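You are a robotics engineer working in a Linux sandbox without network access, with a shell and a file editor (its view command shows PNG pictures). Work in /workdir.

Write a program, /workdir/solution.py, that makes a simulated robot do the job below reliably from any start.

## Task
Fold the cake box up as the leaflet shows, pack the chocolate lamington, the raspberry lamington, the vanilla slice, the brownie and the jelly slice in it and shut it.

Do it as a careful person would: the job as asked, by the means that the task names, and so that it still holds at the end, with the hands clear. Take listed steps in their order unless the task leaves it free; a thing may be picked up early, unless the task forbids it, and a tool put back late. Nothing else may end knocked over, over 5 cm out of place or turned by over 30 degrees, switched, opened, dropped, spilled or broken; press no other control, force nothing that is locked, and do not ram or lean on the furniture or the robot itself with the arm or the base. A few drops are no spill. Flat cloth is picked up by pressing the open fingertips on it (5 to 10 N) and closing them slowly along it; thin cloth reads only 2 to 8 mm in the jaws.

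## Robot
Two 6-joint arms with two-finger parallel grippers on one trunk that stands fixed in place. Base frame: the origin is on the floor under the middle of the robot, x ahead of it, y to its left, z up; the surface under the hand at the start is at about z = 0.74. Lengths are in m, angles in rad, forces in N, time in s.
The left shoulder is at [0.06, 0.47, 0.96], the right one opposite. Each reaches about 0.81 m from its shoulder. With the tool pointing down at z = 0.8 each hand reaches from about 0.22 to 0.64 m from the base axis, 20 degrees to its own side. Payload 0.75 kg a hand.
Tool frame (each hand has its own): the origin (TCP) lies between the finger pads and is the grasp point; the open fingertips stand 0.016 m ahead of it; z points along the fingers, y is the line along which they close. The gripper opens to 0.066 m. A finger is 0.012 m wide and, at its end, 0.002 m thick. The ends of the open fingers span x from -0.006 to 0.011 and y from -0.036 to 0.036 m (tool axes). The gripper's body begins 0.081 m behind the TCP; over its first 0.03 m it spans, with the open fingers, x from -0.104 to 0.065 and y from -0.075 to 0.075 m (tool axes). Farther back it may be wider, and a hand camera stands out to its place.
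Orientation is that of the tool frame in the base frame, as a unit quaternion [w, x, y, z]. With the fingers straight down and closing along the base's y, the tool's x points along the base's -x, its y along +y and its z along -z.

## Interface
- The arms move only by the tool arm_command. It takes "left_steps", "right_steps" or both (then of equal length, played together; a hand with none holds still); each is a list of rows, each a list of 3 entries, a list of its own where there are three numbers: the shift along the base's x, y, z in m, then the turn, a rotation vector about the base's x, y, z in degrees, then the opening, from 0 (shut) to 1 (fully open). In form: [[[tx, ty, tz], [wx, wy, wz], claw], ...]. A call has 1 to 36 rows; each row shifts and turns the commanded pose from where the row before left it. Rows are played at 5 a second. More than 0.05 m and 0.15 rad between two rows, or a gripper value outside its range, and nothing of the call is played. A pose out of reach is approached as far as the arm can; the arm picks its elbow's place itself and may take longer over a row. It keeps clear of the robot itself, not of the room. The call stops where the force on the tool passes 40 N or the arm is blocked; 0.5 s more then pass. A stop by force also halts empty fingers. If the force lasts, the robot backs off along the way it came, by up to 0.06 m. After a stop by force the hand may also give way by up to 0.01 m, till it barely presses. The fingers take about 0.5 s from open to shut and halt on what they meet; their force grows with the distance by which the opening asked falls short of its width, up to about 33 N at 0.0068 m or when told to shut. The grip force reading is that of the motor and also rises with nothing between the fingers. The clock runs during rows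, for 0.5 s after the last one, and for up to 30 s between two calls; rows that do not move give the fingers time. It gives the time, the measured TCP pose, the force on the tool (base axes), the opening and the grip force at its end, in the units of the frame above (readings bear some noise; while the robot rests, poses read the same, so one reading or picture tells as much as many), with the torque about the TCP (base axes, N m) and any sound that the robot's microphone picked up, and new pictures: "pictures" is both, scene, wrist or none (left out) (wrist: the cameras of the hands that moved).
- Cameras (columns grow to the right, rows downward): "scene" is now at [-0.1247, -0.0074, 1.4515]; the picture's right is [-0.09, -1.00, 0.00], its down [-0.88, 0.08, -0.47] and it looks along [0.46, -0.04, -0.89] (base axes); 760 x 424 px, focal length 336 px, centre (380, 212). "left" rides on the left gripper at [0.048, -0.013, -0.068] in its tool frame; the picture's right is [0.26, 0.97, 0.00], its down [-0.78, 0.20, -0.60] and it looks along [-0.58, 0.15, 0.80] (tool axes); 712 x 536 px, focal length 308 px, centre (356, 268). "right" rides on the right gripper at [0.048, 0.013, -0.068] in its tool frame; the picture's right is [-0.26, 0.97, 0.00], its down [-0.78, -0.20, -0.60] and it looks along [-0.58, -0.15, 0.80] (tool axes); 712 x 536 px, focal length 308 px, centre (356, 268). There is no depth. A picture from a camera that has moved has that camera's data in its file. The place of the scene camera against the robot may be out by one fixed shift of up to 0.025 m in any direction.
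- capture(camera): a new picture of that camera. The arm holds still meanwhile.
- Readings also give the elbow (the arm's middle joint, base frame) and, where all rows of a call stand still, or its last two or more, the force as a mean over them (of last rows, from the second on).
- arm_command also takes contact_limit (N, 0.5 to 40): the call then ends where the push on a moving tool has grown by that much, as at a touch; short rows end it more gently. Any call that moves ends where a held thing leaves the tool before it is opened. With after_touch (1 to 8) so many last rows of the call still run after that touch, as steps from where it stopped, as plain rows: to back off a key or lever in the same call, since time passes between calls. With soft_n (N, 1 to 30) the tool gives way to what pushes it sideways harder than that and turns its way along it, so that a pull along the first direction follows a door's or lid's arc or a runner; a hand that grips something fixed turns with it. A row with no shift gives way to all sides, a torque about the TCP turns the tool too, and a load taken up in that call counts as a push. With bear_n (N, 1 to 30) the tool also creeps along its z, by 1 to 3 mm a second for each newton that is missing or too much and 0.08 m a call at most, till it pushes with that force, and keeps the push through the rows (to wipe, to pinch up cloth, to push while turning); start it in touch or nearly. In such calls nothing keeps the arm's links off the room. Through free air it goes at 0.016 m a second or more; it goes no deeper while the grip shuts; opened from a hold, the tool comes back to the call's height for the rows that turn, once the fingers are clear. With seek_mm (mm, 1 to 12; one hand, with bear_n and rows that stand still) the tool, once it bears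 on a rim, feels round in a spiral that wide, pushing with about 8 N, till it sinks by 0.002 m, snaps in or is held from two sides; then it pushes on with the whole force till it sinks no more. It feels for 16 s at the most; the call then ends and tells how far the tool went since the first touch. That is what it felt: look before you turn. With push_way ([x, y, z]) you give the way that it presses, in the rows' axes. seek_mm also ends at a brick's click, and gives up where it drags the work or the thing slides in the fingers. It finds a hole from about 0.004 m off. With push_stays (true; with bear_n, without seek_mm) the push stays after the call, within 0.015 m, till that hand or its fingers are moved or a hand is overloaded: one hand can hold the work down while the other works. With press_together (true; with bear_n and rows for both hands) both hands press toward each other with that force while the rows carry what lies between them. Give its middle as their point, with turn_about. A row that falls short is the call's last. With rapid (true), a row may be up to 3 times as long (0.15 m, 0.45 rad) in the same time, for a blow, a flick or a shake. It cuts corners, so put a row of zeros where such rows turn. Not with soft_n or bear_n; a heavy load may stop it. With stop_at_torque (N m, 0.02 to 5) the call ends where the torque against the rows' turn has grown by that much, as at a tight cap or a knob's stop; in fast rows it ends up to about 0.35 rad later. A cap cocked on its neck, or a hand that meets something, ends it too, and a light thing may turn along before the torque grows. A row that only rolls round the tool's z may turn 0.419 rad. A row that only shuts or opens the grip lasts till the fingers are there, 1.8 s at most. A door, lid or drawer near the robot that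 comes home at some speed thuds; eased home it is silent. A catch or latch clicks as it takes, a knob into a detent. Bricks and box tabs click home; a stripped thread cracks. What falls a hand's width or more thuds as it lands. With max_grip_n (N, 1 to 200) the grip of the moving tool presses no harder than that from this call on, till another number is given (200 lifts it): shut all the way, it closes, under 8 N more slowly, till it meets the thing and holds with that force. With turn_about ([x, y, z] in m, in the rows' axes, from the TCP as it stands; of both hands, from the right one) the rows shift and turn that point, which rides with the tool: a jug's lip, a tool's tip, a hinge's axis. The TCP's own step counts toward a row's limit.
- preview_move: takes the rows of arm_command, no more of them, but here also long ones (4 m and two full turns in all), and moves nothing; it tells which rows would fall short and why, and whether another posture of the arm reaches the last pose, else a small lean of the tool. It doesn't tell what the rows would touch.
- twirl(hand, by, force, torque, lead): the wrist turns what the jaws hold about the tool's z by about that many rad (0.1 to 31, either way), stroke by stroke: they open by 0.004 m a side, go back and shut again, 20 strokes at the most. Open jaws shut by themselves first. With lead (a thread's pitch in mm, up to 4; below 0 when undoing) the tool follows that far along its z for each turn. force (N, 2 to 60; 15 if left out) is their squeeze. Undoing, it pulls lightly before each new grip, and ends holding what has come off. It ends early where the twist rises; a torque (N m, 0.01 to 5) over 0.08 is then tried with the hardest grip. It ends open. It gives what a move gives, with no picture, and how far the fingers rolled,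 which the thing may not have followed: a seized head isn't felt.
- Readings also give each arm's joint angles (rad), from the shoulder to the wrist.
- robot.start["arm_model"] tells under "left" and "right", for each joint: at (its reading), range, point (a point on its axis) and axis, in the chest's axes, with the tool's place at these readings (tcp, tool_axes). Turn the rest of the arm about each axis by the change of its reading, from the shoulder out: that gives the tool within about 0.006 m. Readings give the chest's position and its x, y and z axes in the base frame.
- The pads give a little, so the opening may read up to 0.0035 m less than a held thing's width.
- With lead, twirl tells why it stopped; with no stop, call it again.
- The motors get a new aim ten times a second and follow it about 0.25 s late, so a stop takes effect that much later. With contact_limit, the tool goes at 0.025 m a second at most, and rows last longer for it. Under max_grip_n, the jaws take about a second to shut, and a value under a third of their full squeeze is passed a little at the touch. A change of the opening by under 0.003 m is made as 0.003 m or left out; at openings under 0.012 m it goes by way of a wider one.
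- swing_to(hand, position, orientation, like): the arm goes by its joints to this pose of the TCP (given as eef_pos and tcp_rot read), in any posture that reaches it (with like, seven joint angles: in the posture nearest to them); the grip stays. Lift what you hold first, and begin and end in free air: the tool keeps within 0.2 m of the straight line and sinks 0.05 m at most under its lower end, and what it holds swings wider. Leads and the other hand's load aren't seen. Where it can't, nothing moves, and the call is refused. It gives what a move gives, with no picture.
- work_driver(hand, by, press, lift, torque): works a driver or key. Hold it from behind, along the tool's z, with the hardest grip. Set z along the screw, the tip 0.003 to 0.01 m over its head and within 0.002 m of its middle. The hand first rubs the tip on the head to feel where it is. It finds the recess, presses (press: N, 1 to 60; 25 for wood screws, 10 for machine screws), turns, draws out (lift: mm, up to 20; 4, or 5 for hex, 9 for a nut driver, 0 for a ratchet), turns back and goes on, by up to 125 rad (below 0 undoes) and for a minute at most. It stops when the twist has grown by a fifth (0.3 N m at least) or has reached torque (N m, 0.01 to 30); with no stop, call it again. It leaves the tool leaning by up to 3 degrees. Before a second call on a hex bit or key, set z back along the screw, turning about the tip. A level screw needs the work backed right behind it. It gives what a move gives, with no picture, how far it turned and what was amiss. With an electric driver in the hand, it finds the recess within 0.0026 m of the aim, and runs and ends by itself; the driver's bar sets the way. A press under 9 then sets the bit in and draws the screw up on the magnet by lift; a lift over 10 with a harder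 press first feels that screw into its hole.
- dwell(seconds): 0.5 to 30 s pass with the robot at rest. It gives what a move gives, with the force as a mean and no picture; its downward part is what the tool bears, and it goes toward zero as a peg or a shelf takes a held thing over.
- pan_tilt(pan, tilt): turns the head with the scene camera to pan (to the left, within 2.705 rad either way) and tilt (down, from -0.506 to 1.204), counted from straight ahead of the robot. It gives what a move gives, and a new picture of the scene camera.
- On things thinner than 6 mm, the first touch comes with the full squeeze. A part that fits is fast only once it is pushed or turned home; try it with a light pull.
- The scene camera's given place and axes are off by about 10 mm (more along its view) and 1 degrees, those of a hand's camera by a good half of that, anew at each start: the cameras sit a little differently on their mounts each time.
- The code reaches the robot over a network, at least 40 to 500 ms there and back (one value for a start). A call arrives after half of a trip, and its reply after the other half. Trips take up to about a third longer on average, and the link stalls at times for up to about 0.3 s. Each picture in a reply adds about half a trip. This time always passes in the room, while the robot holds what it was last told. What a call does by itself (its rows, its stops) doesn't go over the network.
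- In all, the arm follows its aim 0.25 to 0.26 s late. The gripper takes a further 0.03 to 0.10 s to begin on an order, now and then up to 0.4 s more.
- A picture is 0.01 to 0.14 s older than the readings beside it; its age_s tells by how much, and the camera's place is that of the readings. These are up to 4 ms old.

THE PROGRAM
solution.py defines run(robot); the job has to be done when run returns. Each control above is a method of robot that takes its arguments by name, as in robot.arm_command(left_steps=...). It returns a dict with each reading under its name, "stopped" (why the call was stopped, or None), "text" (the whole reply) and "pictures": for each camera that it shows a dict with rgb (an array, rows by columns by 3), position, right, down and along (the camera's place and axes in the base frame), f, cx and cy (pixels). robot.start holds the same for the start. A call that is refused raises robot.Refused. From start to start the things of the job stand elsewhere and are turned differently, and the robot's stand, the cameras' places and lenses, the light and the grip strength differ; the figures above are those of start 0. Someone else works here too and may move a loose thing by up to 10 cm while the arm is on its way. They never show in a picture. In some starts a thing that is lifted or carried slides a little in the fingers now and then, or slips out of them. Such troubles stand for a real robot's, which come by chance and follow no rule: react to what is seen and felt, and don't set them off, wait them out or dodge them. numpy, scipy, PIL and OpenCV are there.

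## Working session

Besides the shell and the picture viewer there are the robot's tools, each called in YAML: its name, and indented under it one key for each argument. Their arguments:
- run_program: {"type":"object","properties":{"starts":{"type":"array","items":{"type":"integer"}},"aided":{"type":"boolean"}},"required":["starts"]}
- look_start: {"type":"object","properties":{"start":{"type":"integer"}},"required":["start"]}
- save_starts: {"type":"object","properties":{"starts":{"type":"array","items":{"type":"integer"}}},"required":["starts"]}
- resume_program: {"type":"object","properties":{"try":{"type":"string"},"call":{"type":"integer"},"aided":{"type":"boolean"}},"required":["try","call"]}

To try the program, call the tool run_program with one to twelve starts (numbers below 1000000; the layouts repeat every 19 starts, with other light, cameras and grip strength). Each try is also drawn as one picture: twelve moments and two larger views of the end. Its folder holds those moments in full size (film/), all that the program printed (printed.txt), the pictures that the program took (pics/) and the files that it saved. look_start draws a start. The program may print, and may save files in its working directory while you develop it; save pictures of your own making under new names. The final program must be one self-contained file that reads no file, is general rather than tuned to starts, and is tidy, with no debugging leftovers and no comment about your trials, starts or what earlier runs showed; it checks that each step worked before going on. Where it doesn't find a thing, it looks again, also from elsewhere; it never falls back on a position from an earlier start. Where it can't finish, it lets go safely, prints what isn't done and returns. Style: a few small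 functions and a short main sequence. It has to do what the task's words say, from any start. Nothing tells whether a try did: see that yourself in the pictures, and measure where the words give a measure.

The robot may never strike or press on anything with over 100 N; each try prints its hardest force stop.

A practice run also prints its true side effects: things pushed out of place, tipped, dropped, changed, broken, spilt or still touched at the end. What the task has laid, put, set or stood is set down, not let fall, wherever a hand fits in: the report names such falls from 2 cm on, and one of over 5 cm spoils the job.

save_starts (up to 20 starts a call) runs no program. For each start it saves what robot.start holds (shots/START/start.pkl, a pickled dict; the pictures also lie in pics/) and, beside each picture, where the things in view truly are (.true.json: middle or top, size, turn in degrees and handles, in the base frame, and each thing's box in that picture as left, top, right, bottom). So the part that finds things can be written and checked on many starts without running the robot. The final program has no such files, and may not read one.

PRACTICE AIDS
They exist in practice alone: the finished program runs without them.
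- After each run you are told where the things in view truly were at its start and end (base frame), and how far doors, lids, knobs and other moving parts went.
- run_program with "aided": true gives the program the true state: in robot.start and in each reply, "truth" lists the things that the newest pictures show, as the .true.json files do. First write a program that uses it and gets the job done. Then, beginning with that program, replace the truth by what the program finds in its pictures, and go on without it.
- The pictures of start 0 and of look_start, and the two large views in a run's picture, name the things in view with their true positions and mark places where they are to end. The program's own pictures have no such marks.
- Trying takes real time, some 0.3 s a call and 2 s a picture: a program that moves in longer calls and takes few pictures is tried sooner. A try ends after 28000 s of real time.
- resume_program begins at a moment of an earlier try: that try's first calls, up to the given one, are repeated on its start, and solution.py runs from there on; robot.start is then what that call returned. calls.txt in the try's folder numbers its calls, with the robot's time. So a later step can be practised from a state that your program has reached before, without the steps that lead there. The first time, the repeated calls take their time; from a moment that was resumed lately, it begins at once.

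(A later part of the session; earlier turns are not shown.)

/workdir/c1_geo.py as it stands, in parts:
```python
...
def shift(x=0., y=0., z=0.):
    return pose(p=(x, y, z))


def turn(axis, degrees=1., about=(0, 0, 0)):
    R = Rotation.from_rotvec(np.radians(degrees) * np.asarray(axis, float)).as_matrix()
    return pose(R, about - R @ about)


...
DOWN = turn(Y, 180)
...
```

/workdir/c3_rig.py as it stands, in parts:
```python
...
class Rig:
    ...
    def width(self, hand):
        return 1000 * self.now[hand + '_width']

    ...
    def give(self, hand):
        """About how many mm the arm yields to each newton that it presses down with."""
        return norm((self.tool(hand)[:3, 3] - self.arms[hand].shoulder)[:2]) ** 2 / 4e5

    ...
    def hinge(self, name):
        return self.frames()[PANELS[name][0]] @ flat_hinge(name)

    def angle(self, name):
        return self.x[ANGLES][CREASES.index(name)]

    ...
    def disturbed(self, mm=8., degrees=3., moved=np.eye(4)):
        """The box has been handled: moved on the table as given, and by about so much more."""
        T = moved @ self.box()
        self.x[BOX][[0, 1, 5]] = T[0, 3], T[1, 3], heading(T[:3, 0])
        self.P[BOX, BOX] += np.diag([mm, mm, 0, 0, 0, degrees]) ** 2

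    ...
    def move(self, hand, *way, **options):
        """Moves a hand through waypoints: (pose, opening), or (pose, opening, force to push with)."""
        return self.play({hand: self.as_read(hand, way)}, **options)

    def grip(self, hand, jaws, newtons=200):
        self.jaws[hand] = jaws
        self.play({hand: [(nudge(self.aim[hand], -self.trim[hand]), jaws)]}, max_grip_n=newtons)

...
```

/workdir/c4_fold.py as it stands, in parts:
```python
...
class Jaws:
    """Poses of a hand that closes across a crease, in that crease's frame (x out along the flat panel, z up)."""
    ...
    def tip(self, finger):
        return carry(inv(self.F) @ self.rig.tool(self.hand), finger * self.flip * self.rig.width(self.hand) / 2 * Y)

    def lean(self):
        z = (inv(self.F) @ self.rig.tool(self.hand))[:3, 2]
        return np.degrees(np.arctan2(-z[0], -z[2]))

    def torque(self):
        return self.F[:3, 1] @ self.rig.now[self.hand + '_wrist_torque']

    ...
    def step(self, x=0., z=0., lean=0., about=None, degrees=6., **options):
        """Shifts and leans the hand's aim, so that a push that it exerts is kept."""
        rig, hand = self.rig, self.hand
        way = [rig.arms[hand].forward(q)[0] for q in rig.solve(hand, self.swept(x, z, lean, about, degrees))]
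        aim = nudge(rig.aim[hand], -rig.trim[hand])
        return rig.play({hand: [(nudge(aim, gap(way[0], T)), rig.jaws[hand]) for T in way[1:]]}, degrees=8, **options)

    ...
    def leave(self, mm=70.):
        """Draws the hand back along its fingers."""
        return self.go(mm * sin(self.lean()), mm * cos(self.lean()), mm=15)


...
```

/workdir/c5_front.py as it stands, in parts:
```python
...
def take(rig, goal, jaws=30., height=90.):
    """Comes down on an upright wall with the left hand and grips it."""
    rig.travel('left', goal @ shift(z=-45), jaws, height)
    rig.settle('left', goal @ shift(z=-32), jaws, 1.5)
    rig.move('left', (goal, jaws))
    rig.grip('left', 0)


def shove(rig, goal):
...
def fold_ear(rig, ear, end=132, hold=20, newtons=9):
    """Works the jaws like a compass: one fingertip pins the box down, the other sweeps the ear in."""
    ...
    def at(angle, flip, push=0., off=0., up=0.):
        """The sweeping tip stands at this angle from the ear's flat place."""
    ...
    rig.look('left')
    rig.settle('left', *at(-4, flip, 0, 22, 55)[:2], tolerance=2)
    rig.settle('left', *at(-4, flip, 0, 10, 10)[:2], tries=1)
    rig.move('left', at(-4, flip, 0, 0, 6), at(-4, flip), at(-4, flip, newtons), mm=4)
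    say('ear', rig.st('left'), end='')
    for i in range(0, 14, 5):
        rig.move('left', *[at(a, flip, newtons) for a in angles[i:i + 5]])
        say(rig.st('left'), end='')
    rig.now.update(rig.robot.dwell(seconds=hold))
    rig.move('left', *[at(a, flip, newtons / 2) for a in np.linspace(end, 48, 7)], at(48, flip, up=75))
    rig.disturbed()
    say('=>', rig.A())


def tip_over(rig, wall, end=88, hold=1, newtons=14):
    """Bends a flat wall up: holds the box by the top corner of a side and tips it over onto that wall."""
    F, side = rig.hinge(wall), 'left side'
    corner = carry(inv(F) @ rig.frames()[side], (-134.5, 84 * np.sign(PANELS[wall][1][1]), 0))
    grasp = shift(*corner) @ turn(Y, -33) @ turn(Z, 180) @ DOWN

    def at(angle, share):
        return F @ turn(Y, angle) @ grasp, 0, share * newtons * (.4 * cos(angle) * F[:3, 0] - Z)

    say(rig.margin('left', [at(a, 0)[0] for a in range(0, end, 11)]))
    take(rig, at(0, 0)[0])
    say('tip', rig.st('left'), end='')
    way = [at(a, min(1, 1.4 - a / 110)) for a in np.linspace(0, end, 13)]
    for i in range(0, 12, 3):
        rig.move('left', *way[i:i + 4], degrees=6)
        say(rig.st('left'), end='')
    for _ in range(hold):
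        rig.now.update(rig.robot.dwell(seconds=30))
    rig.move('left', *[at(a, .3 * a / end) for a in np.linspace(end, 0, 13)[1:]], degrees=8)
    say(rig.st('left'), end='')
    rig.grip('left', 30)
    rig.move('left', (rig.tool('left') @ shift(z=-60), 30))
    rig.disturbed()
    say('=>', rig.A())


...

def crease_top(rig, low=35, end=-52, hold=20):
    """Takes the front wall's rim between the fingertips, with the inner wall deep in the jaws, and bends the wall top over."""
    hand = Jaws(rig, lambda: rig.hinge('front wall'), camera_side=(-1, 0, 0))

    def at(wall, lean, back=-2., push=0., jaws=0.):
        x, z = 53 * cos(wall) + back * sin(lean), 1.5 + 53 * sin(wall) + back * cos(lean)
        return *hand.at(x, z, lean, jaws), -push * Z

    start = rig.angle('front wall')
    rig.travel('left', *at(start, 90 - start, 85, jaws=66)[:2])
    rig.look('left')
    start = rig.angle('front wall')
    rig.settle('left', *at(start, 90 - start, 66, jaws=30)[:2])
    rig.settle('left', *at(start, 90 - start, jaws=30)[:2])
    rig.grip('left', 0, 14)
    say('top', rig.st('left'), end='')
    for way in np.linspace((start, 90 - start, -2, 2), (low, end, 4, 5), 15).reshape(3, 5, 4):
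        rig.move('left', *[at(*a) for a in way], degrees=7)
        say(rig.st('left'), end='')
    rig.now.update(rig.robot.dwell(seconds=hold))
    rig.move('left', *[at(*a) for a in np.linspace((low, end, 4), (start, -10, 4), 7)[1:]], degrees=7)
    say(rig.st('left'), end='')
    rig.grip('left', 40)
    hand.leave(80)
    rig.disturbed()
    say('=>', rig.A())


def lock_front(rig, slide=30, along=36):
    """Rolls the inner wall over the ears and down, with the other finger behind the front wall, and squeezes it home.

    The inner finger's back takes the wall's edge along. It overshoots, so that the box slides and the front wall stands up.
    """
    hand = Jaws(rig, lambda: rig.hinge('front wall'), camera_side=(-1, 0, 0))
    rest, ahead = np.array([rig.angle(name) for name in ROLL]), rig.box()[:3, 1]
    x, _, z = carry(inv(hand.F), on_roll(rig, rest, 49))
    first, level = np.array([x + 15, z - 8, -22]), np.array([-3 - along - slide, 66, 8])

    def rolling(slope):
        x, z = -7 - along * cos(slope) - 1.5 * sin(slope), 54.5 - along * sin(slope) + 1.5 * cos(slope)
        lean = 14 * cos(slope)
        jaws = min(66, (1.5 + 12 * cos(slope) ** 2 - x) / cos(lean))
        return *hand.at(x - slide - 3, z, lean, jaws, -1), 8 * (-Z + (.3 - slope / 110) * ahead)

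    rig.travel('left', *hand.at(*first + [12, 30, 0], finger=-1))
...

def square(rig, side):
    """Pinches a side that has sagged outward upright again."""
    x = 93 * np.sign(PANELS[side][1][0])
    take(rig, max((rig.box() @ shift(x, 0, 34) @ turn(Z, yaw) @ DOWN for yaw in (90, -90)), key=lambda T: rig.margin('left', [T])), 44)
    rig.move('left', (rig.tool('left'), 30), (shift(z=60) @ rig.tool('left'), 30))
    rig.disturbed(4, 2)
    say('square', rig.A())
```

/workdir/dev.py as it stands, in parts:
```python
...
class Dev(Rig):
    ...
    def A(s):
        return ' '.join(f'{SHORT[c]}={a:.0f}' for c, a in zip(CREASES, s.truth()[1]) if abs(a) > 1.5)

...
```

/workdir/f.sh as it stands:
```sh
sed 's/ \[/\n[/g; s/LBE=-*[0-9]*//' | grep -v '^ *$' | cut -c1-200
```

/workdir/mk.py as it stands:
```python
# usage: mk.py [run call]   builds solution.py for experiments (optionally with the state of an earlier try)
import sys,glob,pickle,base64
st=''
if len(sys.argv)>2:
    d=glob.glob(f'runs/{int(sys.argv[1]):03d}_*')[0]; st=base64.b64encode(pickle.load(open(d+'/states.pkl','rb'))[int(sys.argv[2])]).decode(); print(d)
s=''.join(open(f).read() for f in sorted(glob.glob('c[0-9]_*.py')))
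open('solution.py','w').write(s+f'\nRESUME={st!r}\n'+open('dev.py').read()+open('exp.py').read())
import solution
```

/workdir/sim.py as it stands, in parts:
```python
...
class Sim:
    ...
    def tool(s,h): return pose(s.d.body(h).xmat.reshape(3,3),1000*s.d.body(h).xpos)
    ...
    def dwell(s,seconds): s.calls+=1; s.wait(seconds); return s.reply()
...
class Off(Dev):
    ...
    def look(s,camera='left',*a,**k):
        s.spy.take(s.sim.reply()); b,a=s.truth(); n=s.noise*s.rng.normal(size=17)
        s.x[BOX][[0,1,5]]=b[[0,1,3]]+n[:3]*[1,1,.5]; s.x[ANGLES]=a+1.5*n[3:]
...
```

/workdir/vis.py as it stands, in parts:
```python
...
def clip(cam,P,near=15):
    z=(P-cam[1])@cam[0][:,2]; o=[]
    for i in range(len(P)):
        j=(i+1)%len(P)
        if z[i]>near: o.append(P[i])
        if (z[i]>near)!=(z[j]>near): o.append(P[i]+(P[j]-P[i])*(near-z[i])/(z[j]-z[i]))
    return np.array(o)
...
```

View /workdir/runs/043_start10/film.png

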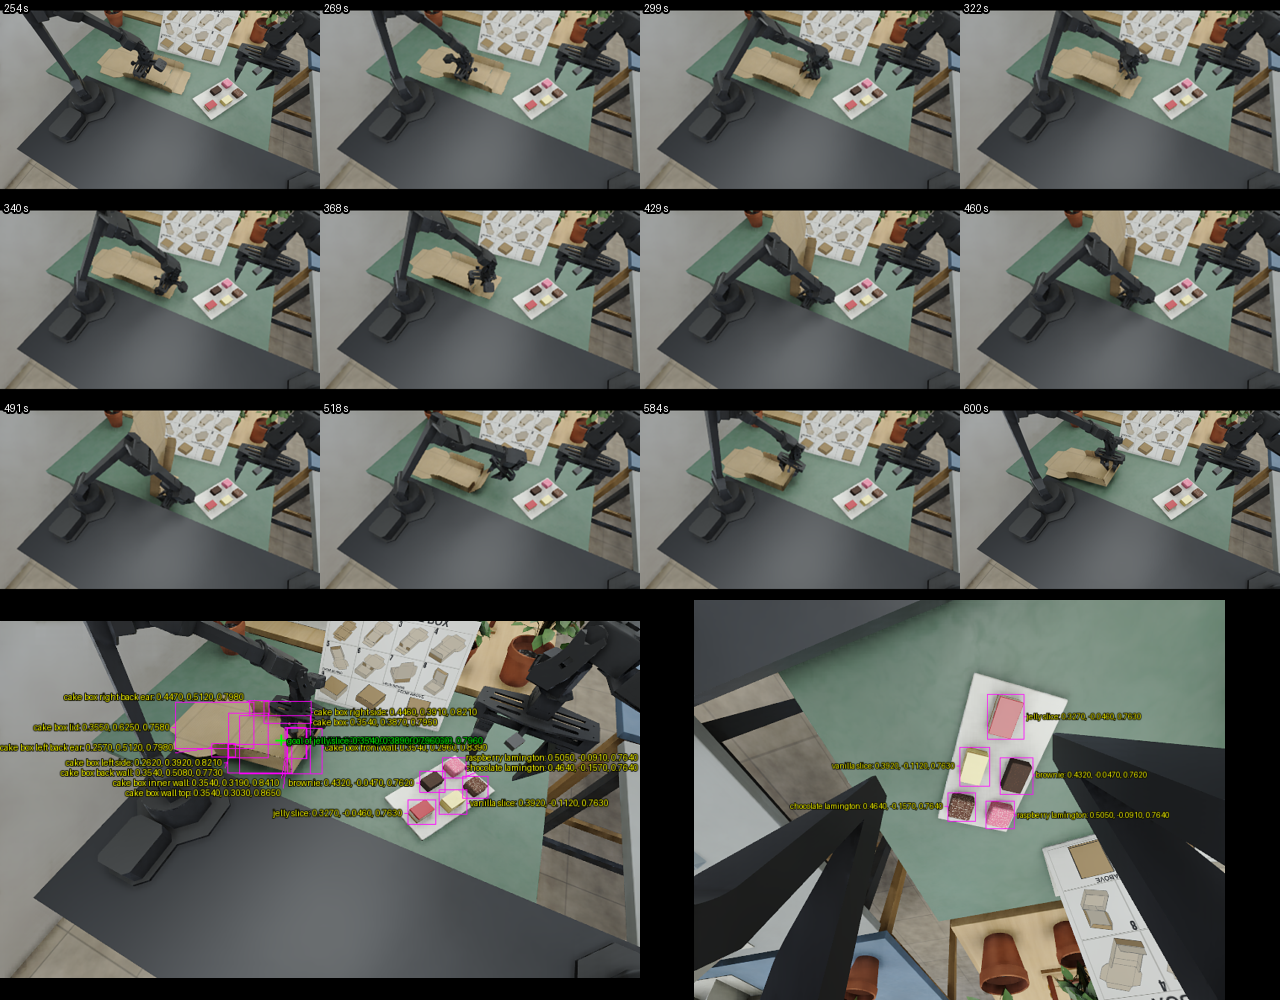

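```bash
cd /workdir; python3 -c "
import cv2,numpy as np
a=[cv2.imread(f'runs/043_start10/pics/{n}_left.png')[::-1,::-1] for n in (243,268)]
cv2.imwrite('a.png',np.hstack(a))"
```

```text
(no output)
```

View /workdir/a.png

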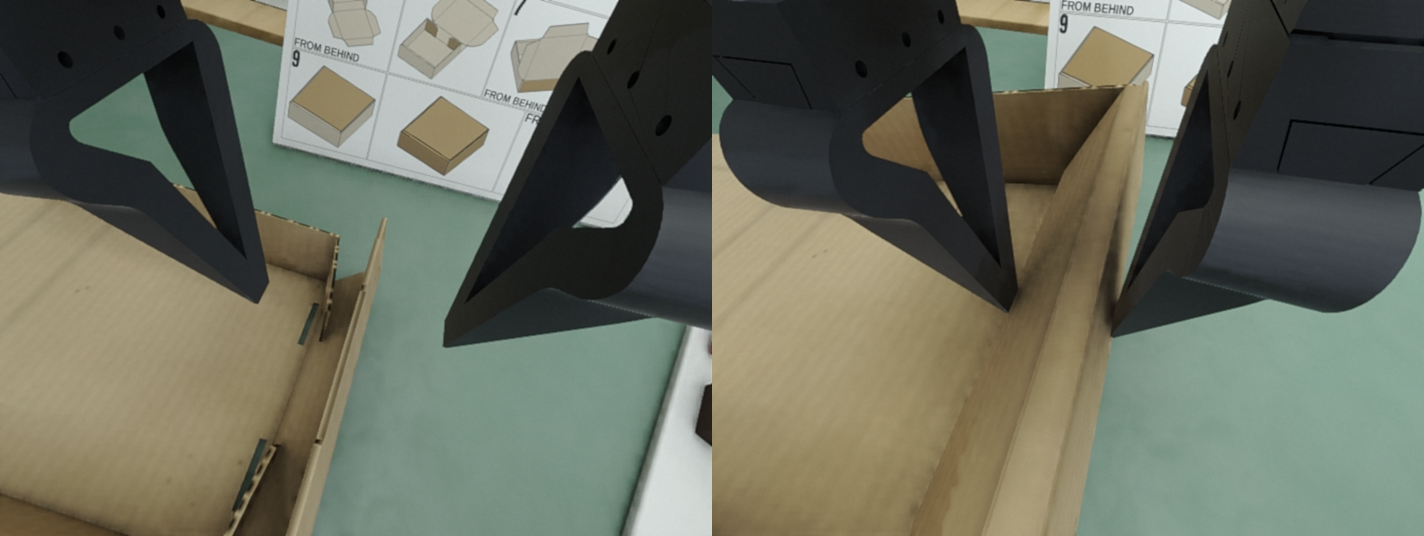

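```bash
cd /workdir; python3 - <<'E'
s=open('c5_front.py').read()
s=s.replace("def crease_top(rig, low=35, end=-52, hold=20):","def crease_top(rig, low=44, end=-37, hold=20):")
s=s.replace("def lock_front(rig, slide=30, along=36):","def lock_front(rig, slide=30, along=39):")
s=s.replace("np.array([x + 15, z - 8, -22])","np.array([x + 13, z - 6, -22])")
s=s.replace("8 * (-Z + (.3 - slope / 110) * ahead)","8 * (-Z * np.clip(1.6 - slope / 45, 0, 1) + (.3 - slope / 110) * ahead)")
a=s.index("    rig.grip('left', 0)\n    say(rig.st('left'), end='')\n    hand.step(z=-12"); b=s.index("def square")
s=s[:a]+'''    for _ in range(3):
        rig.grip('left', 0)
        say(rig.st('left'), end='')
        if rig.width('left') < 13:
            break
        rig.grip('left', rig.width('left') + 5)
        say(rig.st('left'), end='')
    rig.grip('left', 0, 13)
    for _ in range(3):
        hand.step(z=-8 * rig.give('left'))
        say(rig.st('left'), end='')
    rig.move('left', (rig.tool('left'), 0))
    rig.grip('left', 30)
    say(rig.st('left'), end='')
    rig.grip('left', 66)
    hand.leave(70)
    rig.disturbed()
    say('=>', rig.A())


'''+s[b:]
open('c5_front.py','w').write(s)
E
cat > exp.py <<'E'

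LEVEL = 1
def say(*a, level=1, **k):
    if level <= LEVEL: print(*a, **k)

def trial(rig):
    crease_top(rig); rig.grip('left',66); rig.look('left')
    if rig.angle('wall top')<25: return
    lock_front(rig); rig.look('left')
E
sed -n 1,12p runs/043_start10/calls.txt >/dev/null; grep -E '^(17[4-9]|18[0-3]) ' runs/043_start10/calls.txt; python3 mk.py 43 180
```

```text
174 499.5 s capture
175 502.5 s arm_command
176 503.6 s arm_command
177 504.8 s arm_command
178 506.7 s arm_command
179 507.9 s arm_command
180 510.6 s arm_command
181 514.7 s arm_command
182 515.0 s capture
183 516.6 s arm_command
runs/043_start10
```

resume_program:
  try: "043_start10"
  call: 180
  aided: true

```text
start 10: the program ran to its end; ended at 609 s after 51 calls; force stops 0; side effects: none; picture: runs/044_start10/film.png
truly, at the start (base frame, m): cake box middle [0.409, 0.338, 0.741], turned 4.0 degrees; chocolate lamington middle [0.464, -0.157, 0.764], turned 58.0 degrees; cake box inside top [0.409, 0.34, 0.743], turned 4.0 degrees; raspberry lamington middle [0.505, -0.091, 0.764], turned 58.0 degrees; vanilla slice middle [0.392, -0.112, 0.763], turned 58.0 degrees; brownie middle [0.432, -0.047, 0.762], turned 58.0 degrees; jelly slice middle [0.327, -0.046, 0.763], turned 58.0 degrees; cake box front wall middle [0.418, 0.215, 0.741], turned to -0.0 degrees (shut 90.0, open 0.0); cake box wall top middle [0.42, 0.185, 0.741], turned to -0.0 degrees (shut 90.0, open 0.0); cake box left front ear middle [0.3, 0.207, 0.741], turned to -0.0 degrees (shut 90.0, open 0.0); cake box inner wall middle [0.423, 0.156, 0.741], turned to -0.0 degrees (shut 90.0, open 0.0); cake box left side middle [0.291, 0.329, 0.741], turned to 0.0 degrees (shut 90.0, open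 0.0); cake box right front ear middle [0.536, 0.225, 0.741], turned to -0.0 degrees (shut 90.0, open 0.0); cake box right side middle [0.526, 0.347, 0.741], turned to 0.0 degrees (shut 90.0, open 0.0); cake board middle [0.412, -0.08, 0.745], turned 58.0 degrees; cake box back wall middle [0.399, 0.461, 0.741], turned to -0.0 degrees (shut 90.0, open 0.0)
truly, at the end (base frame, m): cake box middle [0.361, 0.386, 0.742], turned 1.0 degrees; chocolate lamington middle [0.464, -0.157, 0.764], turned 58.0 degrees; cake box inside top [0.361, 0.388, 0.743], turned 1.0 degrees; raspberry lamington middle [0.505, -0.091, 0.764], turned 58.0 degrees; vanilla slice middle [0.392, -0.112, 0.763], turned 58.0 degrees; brownie middle [0.432, -0.047, 0.762], turned 58.0 degrees; jelly slice middle [0.327, -0.046, 0.763], turned 58.0 degrees; cake box inner wall middle [0.362, 0.287, 0.798], turned to 60.8 degrees (shut 90.0, open 0.0); cake box wall top middle [0.362, 0.26, 0.788], turned to 50.8 degrees (shut 90.0, open 0.0); cake box front wall middle [0.362, 0.274, 0.763], turned to 55.2 degrees (shut 90.0, open 0.0); cake box left front ear middle [0.298, 0.29, 0.77], turned to 85.0 degrees (shut 90.0, open 0.0); cake box right side middle [0.455, 0.387, 0.768], turned to 84.4 degrees (shut 90.0, open 0.0); cake box left side middle [0.268, 0.385, 0.768], turned to 86.3 degrees (shut 90.0, open 0.0); cake box back wall middle [0.359, 0.509, 0.742], turned to -0.0 degrees (shut 90.0, open 0.0); cake box right back ear middle [0.454, 0.51, 0.768], turned to -0.9 degrees (shut 90.0, open 0.0); cake box left back ear middle [0.261, 0.507, 0.768], turned to -10.2 degrees (shut 90.0, open 0.0)
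truly, parts that move: cake box front wall turns from 90 (shut) to 0 (open) degrees: -0 at the start, -0 to 91.3 on the way, 55.2 at the end; cake box wall top turns from 90 (shut) to 0 (open) degrees: -0 at the start, -0 to 92.6 on the way, 50.8 at the end; cake box left front ear turns from 90 (shut) to 0 (open) degrees: -0 at the start, -0 to 99.4 on the way, 85 at the end; cake box inner wall turns from 90 (shut) to 0 (open) degrees: -0 at the start, -0 to 108.7 on the way, 60.8 at the end; cake box left side turns from 90 (shut) to 0 (open) degrees: 0 at the start, 0 to 89.5 on the way, 86.3 at the end; cake box right front ear turns from 90 (shut) to 0 (open) degrees: -0 at the start, -0 to 103.9 on the way, 83.7 at the end; cake box right side turns from 90 (shut) to 0 (open) degrees: 0 at the start, 0 to 89.5 on the way, 84.4 at the end; cake box back wall turns from 90 (shut) to 0 (open) degrees: -0 at the start, -0 to 0.6 on the way, -0 at the end
 WT=37) [202](3,-144,95 w65 g0 F1,-2,4 b-1,2,0 y0 RS=80 LS=84 RFE=80 LFE=83 LBE=-10 FW=54 WT=58 IW=6) [203](3,-124,88 w65 g0 F-1,-1,3 b-1,2,-1 y0 RS=79 LS=83 RFE=85 LFE=86 LBE=-10 FW=71 WT=55 IW=6) [204](3,-106,81 w65 g0 F-2,0,3 b-1,5,-1 y0 RS=79 LS=83 RFE=90 LFE=88 LBE=-10 FW=83 WT=54 IW=6) [205](2,-87,74 w65 g0 F-1,0,4 b-2,13,-1 y0 RS=80 LS=83 RFE=102 LFE=98 LBE=-10 FW=91 WT=55 IW=6) [206](3,-71,68 w65 g0 F-1,-1,4 b-1,28,-1 y0 RS=81 LS=83 RFE=104 LFE=99 LBE=-10 FW=91 WT=60 IW=8) [207](2,-52,64 w65 g0 F-1,-1,5 b-2,44,-1 y0 RS=82 LS=83 RFE=104 LFE=99 LBE=-10 FW=91 WT=60 IW=10) [208](2,-47,48 w62 g0 F-1,-2,15 b-2,46,-1 y0 RS=85 LS=84 RFE=103 LFE=98 LBE=-10 FW=91 WT=56 IW=40) [209](1,-38,56 w59 g0 F4,-4,-2 b-3,53,-1 y0 RS=85 LS=84 RFE=95 LFE=95 LBE=-10 FW=91 WT=56 IW=27) [210](1,-40,41 w60 g0 F1,1,7 b-3,54,-1 y0 RS=86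 LS=86 RFE=92 LFE=92 LBE=-10 FW=88 WT=68 IW=43) [211](-2,-38,50 w59 g0 F-1,-1,-2 b-6,54,-1 y0 RS=86 LS=86 RFE=91 LFE=91 LBE=-10 FW=89 WT=62 IW=31) [212](-0,-41,39 w60 g0 F1,1,6 b-5,54,-1 y0 RS=87 LS=87 RFE=89 LFE=89 LBE=-10 FW=86 WT=74 IW=41) [213](-1,-47,31 w53 g1 F1,2,5 b-6,48,-1 y0 RS=88 LS=88 RFE=89 LFE=89 LBE=-10 FW=87 WT=84 IW=47) [214](-2,-51,26 w44 g2 F-0,1,6 b-6,43,-1 y0 RS=89 LS=89 RFE=90 LFE=90 LBE=-10 FW=88 WT=88 IW=57) [215](-1,-58,22 w33 g1 F1,-0,4 b-6,30,-1 y0 RS=89 LS=89 RFE=90 LFE=90 LBE=-10 FW=88 WT=89 IW=59) [216](-2,-66,21 w20 g29 F5,-2,-1 b-6,24,0 y0 RS=90 LS=90 RFE=90 LFE=90 LBE=-10 FW=89 WT=93 IW=69) [217](-1,-74,21 w20 g29 F4,-1,-0 b-6,17,-1 y0 RS=89 LS=89 RFE=90 LFE=90 LBE=-10 FW=89 WT=92 IW=70) [218](-1,-74,21 w20 g29 F6,-2,2 b-6,17,0 y0 RS=89 LS=89 RFE=90 LFE=90 LBE=-10 FW=89 WT=91 IW=71) [219](-1,-76,21 w24 g3 F4,-1,-2 b-6,13,0 y0 RS=89 LS=89 RFE=90 LFE=90 LBE=-10 FW=89 WT=90 IW=68) [220](-1,-77,21 w17 g25 F4,-2,0 b-6,15,0 y0 RS=89 LS=89 RFE=90 LFE=90 LBE=-10 FW=90 WT=79 IW=87) [221](-1,-77,22 w23 g3 F1,0,1 b-6,13,0 y1 RS=89 LS=89 RFE=90 LFE=90 LBE=-10 FW=88 WT=80 IW=79) [222](-2,-77,22 w8 g32 F0,-1,0 b-7,18,0 y0 RS=88 LS=88 RFE=90 LFE=90 LBE=-10 FW=90 WT=72 IW=109) [224](-1,-77,22 w9 g15 F0,-0,1 b-7,18,0 y1 RS=88 LS=88 RFE=90 LFE=90 LBE=-10 FW=90 WT=71 IW=109) [225](0,-78,22 w9 g14 F-1,-1,3 b-5,17,0 y1 RS=88 LS=88 RFE=90 LFE=90 LBE=-10 FW=90 WT=72 IW=108) [226](1,-78,21 w9 g15 F-1,0,9 b-5,17,-1 y1 RS=88 LS=88 RFE=90 LFE=90 LBE=-10 FW=90 WT=72 IW=108) [228](2,-77,22 w30 g0 F3,-1,-3 b-4,12,0 y1 RS=88 LS=88 RFE=89 LFE=89 LBE=-10 FW=88 WT=68 IW=86)=> RS=84 LS=86 RFE=84 LFE=85 LBE=-10 FW=55 WT=51 IW=61
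real 140 calls 231
```

```bash
cd /workdir; cat > exp.py <<'E'

LEVEL = 1
def say(*a, level=1, **k):
    if level <= LEVEL: print(*a, **k)

def trial(rig):
    hand = Jaws(rig, lambda: rig.hinge('front wall'), camera_side=(-1, 0, 0))
    def p(t): print(t,f'L{hand.lean():.1f} T{hand.torque():.2f}',rig.st('left').replace('RS=89 LS=89 RFE=90 LFE=90 LBE=-10',''))
    p('start')
    rig.grip('left',0,10); hand.step(lean=5,z=-10*rig.give('left')); p('lean+'); rig.grip('left',0,200); p('grip')
    for _ in range(5):
        hand.step(lean=-4); p('tilt')
    hand.step(lean=15); p('back')
    rig.grip('left',0,20)
    for _ in range(5):
        hand.step(z=-7*rig.give('left')); p('push')
    rig.move('left', (rig.tool('left'), 0)); rig.grip('left',30); p('open')
E
python3 mk.py 44 222
```

```text
runs/044_start10
```

resume_program:
  try: "044_start10"
  call: 222
  aided: true

```text
start 10: the program ran to its end; ended at 619 s after 17 calls; force stops 0; side effects: none; picture: runs/045_start10/film.png
truly, at the start (base frame, m): cake box middle [0.409, 0.338, 0.741], turned 4.0 degrees; chocolate lamington middle [0.464, -0.157, 0.764], turned 58.0 degrees; cake box inside top [0.409, 0.34, 0.743], turned 4.0 degrees; raspberry lamington middle [0.505, -0.091, 0.764], turned 58.0 degrees; vanilla slice middle [0.392, -0.112, 0.763], turned 58.0 degrees; brownie middle [0.432, -0.047, 0.762], turned 58.0 degrees; jelly slice middle [0.327, -0.046, 0.763], turned 58.0 degrees; cake box front wall middle [0.418, 0.215, 0.741], turned to -0.0 degrees (shut 90.0, open 0.0); cake box wall top middle [0.42, 0.185, 0.741], turned to -0.0 degrees (shut 90.0, open 0.0); cake box left front ear middle [0.3, 0.207, 0.741], turned to -0.0 degrees (shut 90.0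, open 0.0); cake box inner wall middle [0.423, 0.156, 0.741], turned to -0.0 degrees (shut 90.0, open 0.0); cake box left side middle [0.291, 0.329, 0.741], turned to 0.0 degrees (shut 90.0, open 0.0); cake box right front ear middle [0.536, 0.225, 0.741], turned to -0.0 degrees (shut 90.0, open 0.0); cake box right side middle [0.526, 0.347, 0.741], turned to 0.0 degrees (shut 90.0, open 0.0); cake board middle [0.412, -0.08, 0.745], turned 58.0 degrees; cake box back wall middle [0.399, 0.461, 0.741], turned to -0.0 degrees (shut 90.0, open 0.0)
truly, at the end (base frame, m): cake box middle [0.359, 0.388, 0.742], turned 1.0 degrees; chocolate lamington middle [0.464, -0.157, 0.764], turned 58.0 degrees; cake box inside top [0.359, 0.39, 0.743], turned 1.0 degrees; raspberry lamington middle [0.505, -0.091, 0.764], turned 58.0 degrees; vanilla slice middle [0.392, -0.112, 0.763], turned 58.0 degrees; brownie middle [0.432, -0.047, 0.762], turned 58.0 degrees; jelly slice middle [0.327, -0.046, 0.763], turned 58.0 degrees; cake box front wall middle [0.361, 0.291, 0.768], turned to 89.6 degrees (shut 90.0, open 0.0); cake box wall top middle [0.361, 0.295, 0.795], turned to 78.4 degrees (shut 90.0, open 0.0); cake box right side middle [0.451, 0.39, 0.768], turned to 88.8 degrees (shut 90.0, open 0.0); cake box left side middle [0.267, 0.387, 0.768], turned to 88.8 degrees (shut 90.0, open 0.0); cake box back wall middle [0.357, 0.511, 0.742], turned to -0.0 degrees (shut 90.0, open 0.0); cake box right back ear middle [0.45, 0.512, 0.768], turned to -0.9 degrees (shut 90.0, open 0.0); cake box left back ear middle [0.26, 0.509, 0.768], turned to -10.2 degrees (shut 90.0, open 0.0); cake box lid middle [0.356, 0.629, 0.741], turned to 0.0 degrees (shut 90.0, open 0.0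); cake board middle [0.412, -0.08, 0.745], turned 58.0 degrees
truly, parts that move: cake box front wall turns from 90 (shut) to 0 (open) degrees: -0 at the start, -0 to 91.3 on the way, 89.6 at the end; cake box wall top turns from 90 (shut) to 0 (open) degrees: -0 at the start, -0 to 92.6 on the way, 78.4 at the end; cake box left front ear turns from 90 (shut) to 0 (open) degrees: -0 at the start, -0 to 99.4 on the way, 89.6 at the end; cake box inner wall turns from 90 (shut) to 0 (open) degrees: -0 at the start, -0 to 108.7 on the way, 100.6 at the end; cake box left side turns from 90 (shut) to 0 (open) degrees: 0 at the start, 0 to 89.5 on the way, 88.8 at the end; cake box right front ear turns from 90 (shut) to 0 (open) degrees: -0 at the start, -0 to 103.9 on the way, 89.6 at the end; cake box right side turns from 90 (shut) to 0 (open) degrees: 0 at the start, 0 to 89.5 on the way, 88.8 at the end; cake box back wall turns from 90 (shut) to 0 (open) degrees: -0 at the start, -1.5 to 0.6 on the way, -0 at the end
00:36:17
start L-2.1 T0.11  [222](-2,-78,22 w8 g33 F-0,-1,1 b-7,18,0 y0 RS=88 LS=88 RFE=90 LFE=90 LBE=-10 FW=90 WT=72 IW=109)
lean+ L2.2 T-0.25  [224](-0,-77,22 w9 g12 F-3,2,2 b-6,19,1 y1 RS=88 LS=88 RFE=90 LFE=90 LBE=-10 FW=90 WT=72 IW=108)
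grip L2.4 T-0.18  [225](-0,-77,22 w8 g33 F-2,2,-1 b-6,19,2 y1 RS=88 LS=88 RFE=90 LFE=90 LBE=-10 FW=90 WT=72 IW=108)
tilt L-1.1 T0.32  [226](-0,-78,21 w8 g34 F2,-3,5 b-5,17,-1 y0 RS=88 LS=88 RFE=90 LFE=90 LBE=-10 FW=90 WT=74 IW=106)
tilt L-5.2 T0.54  [227](-1,-79,21 w9 g32 F3,-2,5 b-5,17,-1 y0  FW=90 WT=79 IW=102)
  [228] heard: click, click
tilt L-9.1 T1.37  [228](-0,-79,21 w10 g33 F5,-3,5 b-5,17,-1 y0  FW=90 WT=80 IW=100)
tilt L-13.0 T1.44  [229](-0,-80,22 w12 g33 F2,-2,6 b-6,17,0 y0  FW=90 WT=80 IW=100)
tilt L-17.2 T1.58  [230](-1,-81,22 w14 g33 F4,-3,5 b-6,17,0 y0  FW=90 WT=81 IW=100)
back L-2.9 T-0.03  [231](-2,-77,22 w8 g33 F-4,2,2 b-8,19,0 y1  FW=90 WT=79 IW=101)
push L-2.6 T0.15  [233](-2,-77,21 w8 g20 F-4,2,2 b-8,19,0 y1  FW=90 WT=79 IW=102)
push L-2.5 T0.24  [234](-2,-77,20 w8 g20 F-4,2,8 b-8,19,-1 y1  FW=90 WT=79 IW=102)
push L-2.5 T0.24  [235](-2,-77,20 w8 g20 F-7,4,17 b-8,19,-1 y1  FW=90 WT=79 IW=102)
push L-2.6 T0.28  [236](-2,-77,20 w8 g21 F-9,5,23 b-8,19,-1 y1  FW=90 WT=79 IW=102)
push L-2.7 T0.29  [237](-1,-77,20 w9 g21 F-10,6,26 b-7,18,0 y1  FW=90 WT=79 IW=102)
open L-2.9 T-0.09  [239](-0,-77,20 w30 g0 F2,-1,-4 b-7,18,0 y1  FW=90 WT=78 IW=101)
real 40 calls 239
```

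```bash
cd /workdir
python3 - <<'E'
s=open('c5_front.py').read()
a=s.index("    for _ in range(3):\n        rig.grip('left', 0)"); b=s.index("def square")
s=s[:a]+'''    for _ in range(5):
        rig.grip('left', 0)
        say(rig.st('left'), end='')
        if rig.width('left') < 11:
            break
        rig.grip('left', rig.width('left') + 6)
    clicked = False
    for lean in (-hand.lean() - 10, 14, -18):
        if not clicked:
            hand.step(z=-3 * rig.give('left'), lean=lean, degrees=3)
            clicked = 'click' in rig.now['text']
            say(rig.st('left'), end='')
    rig.move('left', hand.at(*hand.tip(0)[::2], 0, 0))
    rig.grip('left', 66)
    hand.leave(70)
    rig.disturbed()
    say('=>', rig.A())


'''+s[b:]
s=s.replace("""    grasp = shift(*corner) @ turn(Y, -33) @ turn(Z, 180) @ DOWN
""","""    grasp = shift(*corner) @ turn(Y, -33) @ turn(Z, 180) @ DOWN
""")
s=s.replace("""    for _ in range(hold):
        rig.now.update(rig.robot.dwell(seconds=30))
    rig.move('left', *[at(a, .3""","""    rig.now.update(rig.robot.dwell(seconds=hold))
    rig.move('left', *[at(a, .3""").replace("end=88, hold=1,","end=85, hold=25,")
open('c5_front.py','w').write(s)
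E
cat > t1.py <<'E'
exec(open('sim.py').read()); exec(open('exp.py').read())
sim=Sim((380,330,0),dict(RS=89,LS=89,RFE=90,LFE=90,FW=90,WT=90,IW=90,LBE=-10),pad=3.5,k=1.1); rig=Off(sim)
for e in ('right back ear','left back ear'):
    fold_ear(rig,e); rig.look()
tip_over(rig,'back wall'); rig.look(); print(sim.peak)
E
python3 t1.py | sh f.sh | sed 's/RS=.* IW=[0-9]*//'
```

```text
  CLICK
-1 38.7725531478591
ear 
[5](61,119,7 w65 g1 F0,-0,17 b1,-0,-0 y0  | Lf+1/BW:10)
[6](51,117,7 w45 g1 F10,2,1 b1,0,-0 y0  | Lf-1/RBE:2 Lf+1/BW:10)
[7](42,105,11 w41 g2 F-12,-2,18 b0,0,-0 y0  | WT/RFE:1 Lf-1/RBE:2 Lf+1/BW:12)
[8](45,95,16 w64 g5 F8,2,2 b0,1,-0 y0 
1 42.31100432190698
ear 
[15](-62,119,7 w65 g1 F-5,-0,20 b2,-1,-0 y-1  | WT/RFE:2 Lf-1/BW:11)
[16](-52,117,7 w45 g1 F-11,-1,20 b2,-1,-0 y-1  | WT/RFE:1 Lf+1/LBE:3 Lf-1/BW:14)
[17](-43,105,11 w41 g2 F8,2,2 b3,-1,-0 y-1  | WT/LFE:2 Lf+1/LBE:2 Lf-1/BW:11)
[18](-44,95,16 w64 g2 F-1,0,0 b3,-0,-0 y-1 
13.659412794333292
tip 
[24](-92,83,45 w3 g33 F-0,-1,9 b-0,0,-0 y0  | Lf+1/LS:33 Lf-1/LS:33)
[25](-93,100,46 w3 g33 F8,-10,7 b-4,5,28 y-2  BW=17 | WT/RFE:5 BW/RBE:5 Lf+1/LS:33 Lf-1/LS:33)
[26](-92,120,41 w3 g33 F-1,-3,25 b-3,27,66 y-2  BW=43 | WT/RFE:4 BW/RBE:1 Lf+1/LS:33 Lf-1/LS:33 WT/LFE:1)
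[27](-91,135,30 w3 g33 F-7,-5,19 b-2,60,89 y-2  BW=67 | WT/RFE:1 Lf+1/LS:33 Lf-1/LS:33 WT/LFE:2)
[28](-91,143,15 w3 g33 F-5,-3,18 b-1,96,96 y-1  BW=89 | Lf+1/LS:33 Lf-1/LS:33 WT/LFE:2)
[30](-91,84,45 w3 g33 F-7,6,9 b1,-0,4 y1  B
{'left d405/LS': (1, 28)}
```

```bash
cd /workdir; ls; wc -l c*.py dev.py exp.py sim.py mk.py; cat c1_geo.py
```

```text
a.png
c1_geo.py
c2_pic.py
c3_rig.py
c4_fold.py
c5_front.py
dev.py
exp.py
f.sh
kin.py
last.sh
maps.py
mk.py
mk.sh
mont.py
old
ortho.py
pics
pinch.py
runs
s1.py
s2.py
s3.py
shots
sim.py
solution.py
start0
t1.py
t2.py
t3.py
t4.py
t5.py
t6.py
t7.py
vis.py
xlib.py
xlib2.py
  151 c1_geo.py
  117 c2_pic.py
  339 c3_rig.py
  170 c4_fold.py
  203 c5_front.py
  105 dev.py
   17 exp.py
  146 sim.py
    8 mk.py
 1256 total
"""Folds the cake box, packs the five cakes and shuts the lid.

Lengths are in mm and angles in degrees. World: the robot's base axes, with z = 0 on the table.
Box frame: origin under the middle of the base, x toward the right side, y toward the lid.
"""
import cv2
import numpy as np
from scipy.ndimage import map_coordinates
from scipy.optimize import least_squares
from scipy.spatial.transform import Rotation

TABLE_Z = 0.74
X, Y, Z = np.eye(3)


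class Failed(Exception):
    """A step that did not work, even when tried again."""


# ---------------------------------------------------------------- geometry

def pose(R=np.eye(3), p=(0, 0, 0)):
    T = np.eye(4)
    T[:3, :3], T[:3, 3] = R, p
    return T


def shift(x=0., y=0., z=0.):
    return pose(p=(x, y, z))


def turn(axis, degrees=1., about=(0, 0, 0)):
    R = Rotation.from_rotvec(np.radians(degrees) * np.asarray(axis, float)).as_matrix()
    return pose(R, about - R @ about)


def carry(T, points):
    return np.asarray(points, float) @ T[:3, :3].T + T[:3, 3]


def gap(A, B):
    """Shift and turn (rotation vector) that lead from pose A to pose B."""
    return np.r_[B[:3, 3] - A[:3, 3], Rotation.from_matrix(B[:3, :3] @ A[:3, :3].T).as_rotvec(degrees=True)]


def nudge(T, d):
    """Pose T shifted by d[:3] and turned by d[3:] about its own origin."""
    return shift(*d[:3]) @ turn(d[3:], about=T[:3, 3]) @ T


def sin(degrees):
    return np.sin(np.radians(degrees))


def cos(degrees):
    return np.cos(np.radians(degrees))


def heading(v):
    return np.degrees(np.arctan2(v[1], v[0]))


inv, norm = np.linalg.inv, np.linalg.norm
DOWN = turn(Y, 180)
TIPS = shift(4, 0, 16)      # from the TCP to the point between the fingertips


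# ---------------------------------------------------------------- the card blank

def rectangle(x0, x1, y0, y1):
    return [(x0, y0), (x1, y0), (x1, y1), (x0, y1)]


def mirrored(outline, sx=-1, sy=1):
    return [(sx * x, sy * y) for x, y in outline][::sx * sy]


SIDE = rectangle(91.5, 144.5, -93, 93)
EAR = [(94, -93), (94, -152), (131, -152), (143, -134), (143, -93)]
WING = [(87, 153), (97, 157), (108, 166), (119, 182), (129, 204), (129, 310), (87, 327)]
INNER = [(32, -205.7), (34, -208.7), (66, -208.7), (68, -205.7), (86.5, -205.7), (88.5, -156.5)]
# panel: (parent, a point of its crease, the way it sticks out, outline), all as the blank lies flat
PANELS = {
    'base': (None, (0, 0), 0, rectangle(-91.5, 91.5, -96.5, 96.5)),
    'right side': ('base', (91.5, 0), 0, SIDE),
    'left side': ('base', (-91.5, 0), 180, mirrored(SIDE)),
    'right front ear': ('right side', (118.5, -93), -90, EAR),
    'left front ear': ('left side', (-118.5, -93), -90, mirrored(EAR)),
    'right back ear': ('right side', (118.5, 93), 90, mirrored(EAR, 1, -1)),
    'left back ear': ('left side', (-118.5, 93), 90, mirrored(EAR, -1, -1)),
    'front wall': ('base', (0, -96.5), -90, rectangle(-91.5, 91.5, -149.5, -96.5)),
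    'wall top': ('front wall', (0, -149.5), -90, rectangle(-88.5, 88.5, -156.5, -149.5)),
    'inner wall': ('wall top', (0, -156.5), -90, INNER + mirrored(INNER)),
    'back wall': ('base', (0, 96.5), 90, rectangle(-91.5, 91.5, 96.5, 150)),
    'lid': ('back wall', (0, 150), 90, rectangle(-87, 87, 150, 333)),
    'lid flap': ('lid', (0, 333), 90, [(78, 333), (67, 377), (-67, 377), (-78, 333)]),
    'right lid wing': ('lid', (87, 257), 0, WING),
    'left lid wing': ('lid', (-87, 257), 180, mirrored(WING)),
}
NAMES = list(PANELS)
CREASES = NAMES[1:]


def flat_hinge(name):
    """Frame on a crease of the flat blank: x out along the panel, z up."""
    _, point, way, _ = PANELS[name]
    return shift(*point) @ turn(Z, way)


def panel_frames(box, angles):
    """For each panel, the pose that takes its flat outline (mid-thickness at z = 0) into the world."""
    frames = {'base': box @ shift(z=1.5)}
    for name, angle in zip(CREASES, angles):
        H = flat_hinge(name)
        frames[name] = frames[PANELS[name][0]] @ turn(H[:3, 1], -angle, H[:3, 3])
    return frames


def hangs_on(name, crease):
    return name is not None and (name == crease or hangs_on(PANELS[name][0], crease))


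def edge_samples(step=5):
    """Points along the upper and lower edges of all panels: panel number, place, direction."""
    rows = []
    for i, name in enumerate(NAMES):
        P = np.array(PANELS[name][3], float)
        for a, b in zip(P, np.roll(P, -1, 0)):
            n = int(norm(b - a) // step)
            rows += [(i, *(a + (j + .5) / n * (b - a)), z, *(b - a) / norm(b - a), 0)
                     for j in range(n) for z in (-1.5, 1.5)]
    rows = np.array(rows)
    return rows[:, 0].astype(int), rows[:, 1:4], rows[:, 4:]


EDGE_PANEL, EDGE_POINT, EDGE_WAY = edge_samples()
MOVES_WITH = np.array([[hangs_on(name, crease) for crease in CREASES] for name in NAMES])


def set_after(angle, hold=0.):
    """Where a crease comes to rest after it was bent to this angle and held for so many seconds."""
    return np.maximum(0., (.6 + .003 * hold) * (angle - 15))



def shared(rest, total):
    """How creases in a row share a bend: they spring alike, and the last one yields to what is too much for that."""
    spring = 15 + .75 * np.maximum(rest, 0)
    angles = rest + spring * np.clip((total - sum(rest)) / sum(spring), 0, 1)
    angles[-1] += total - sum(angles)
    return angles
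```

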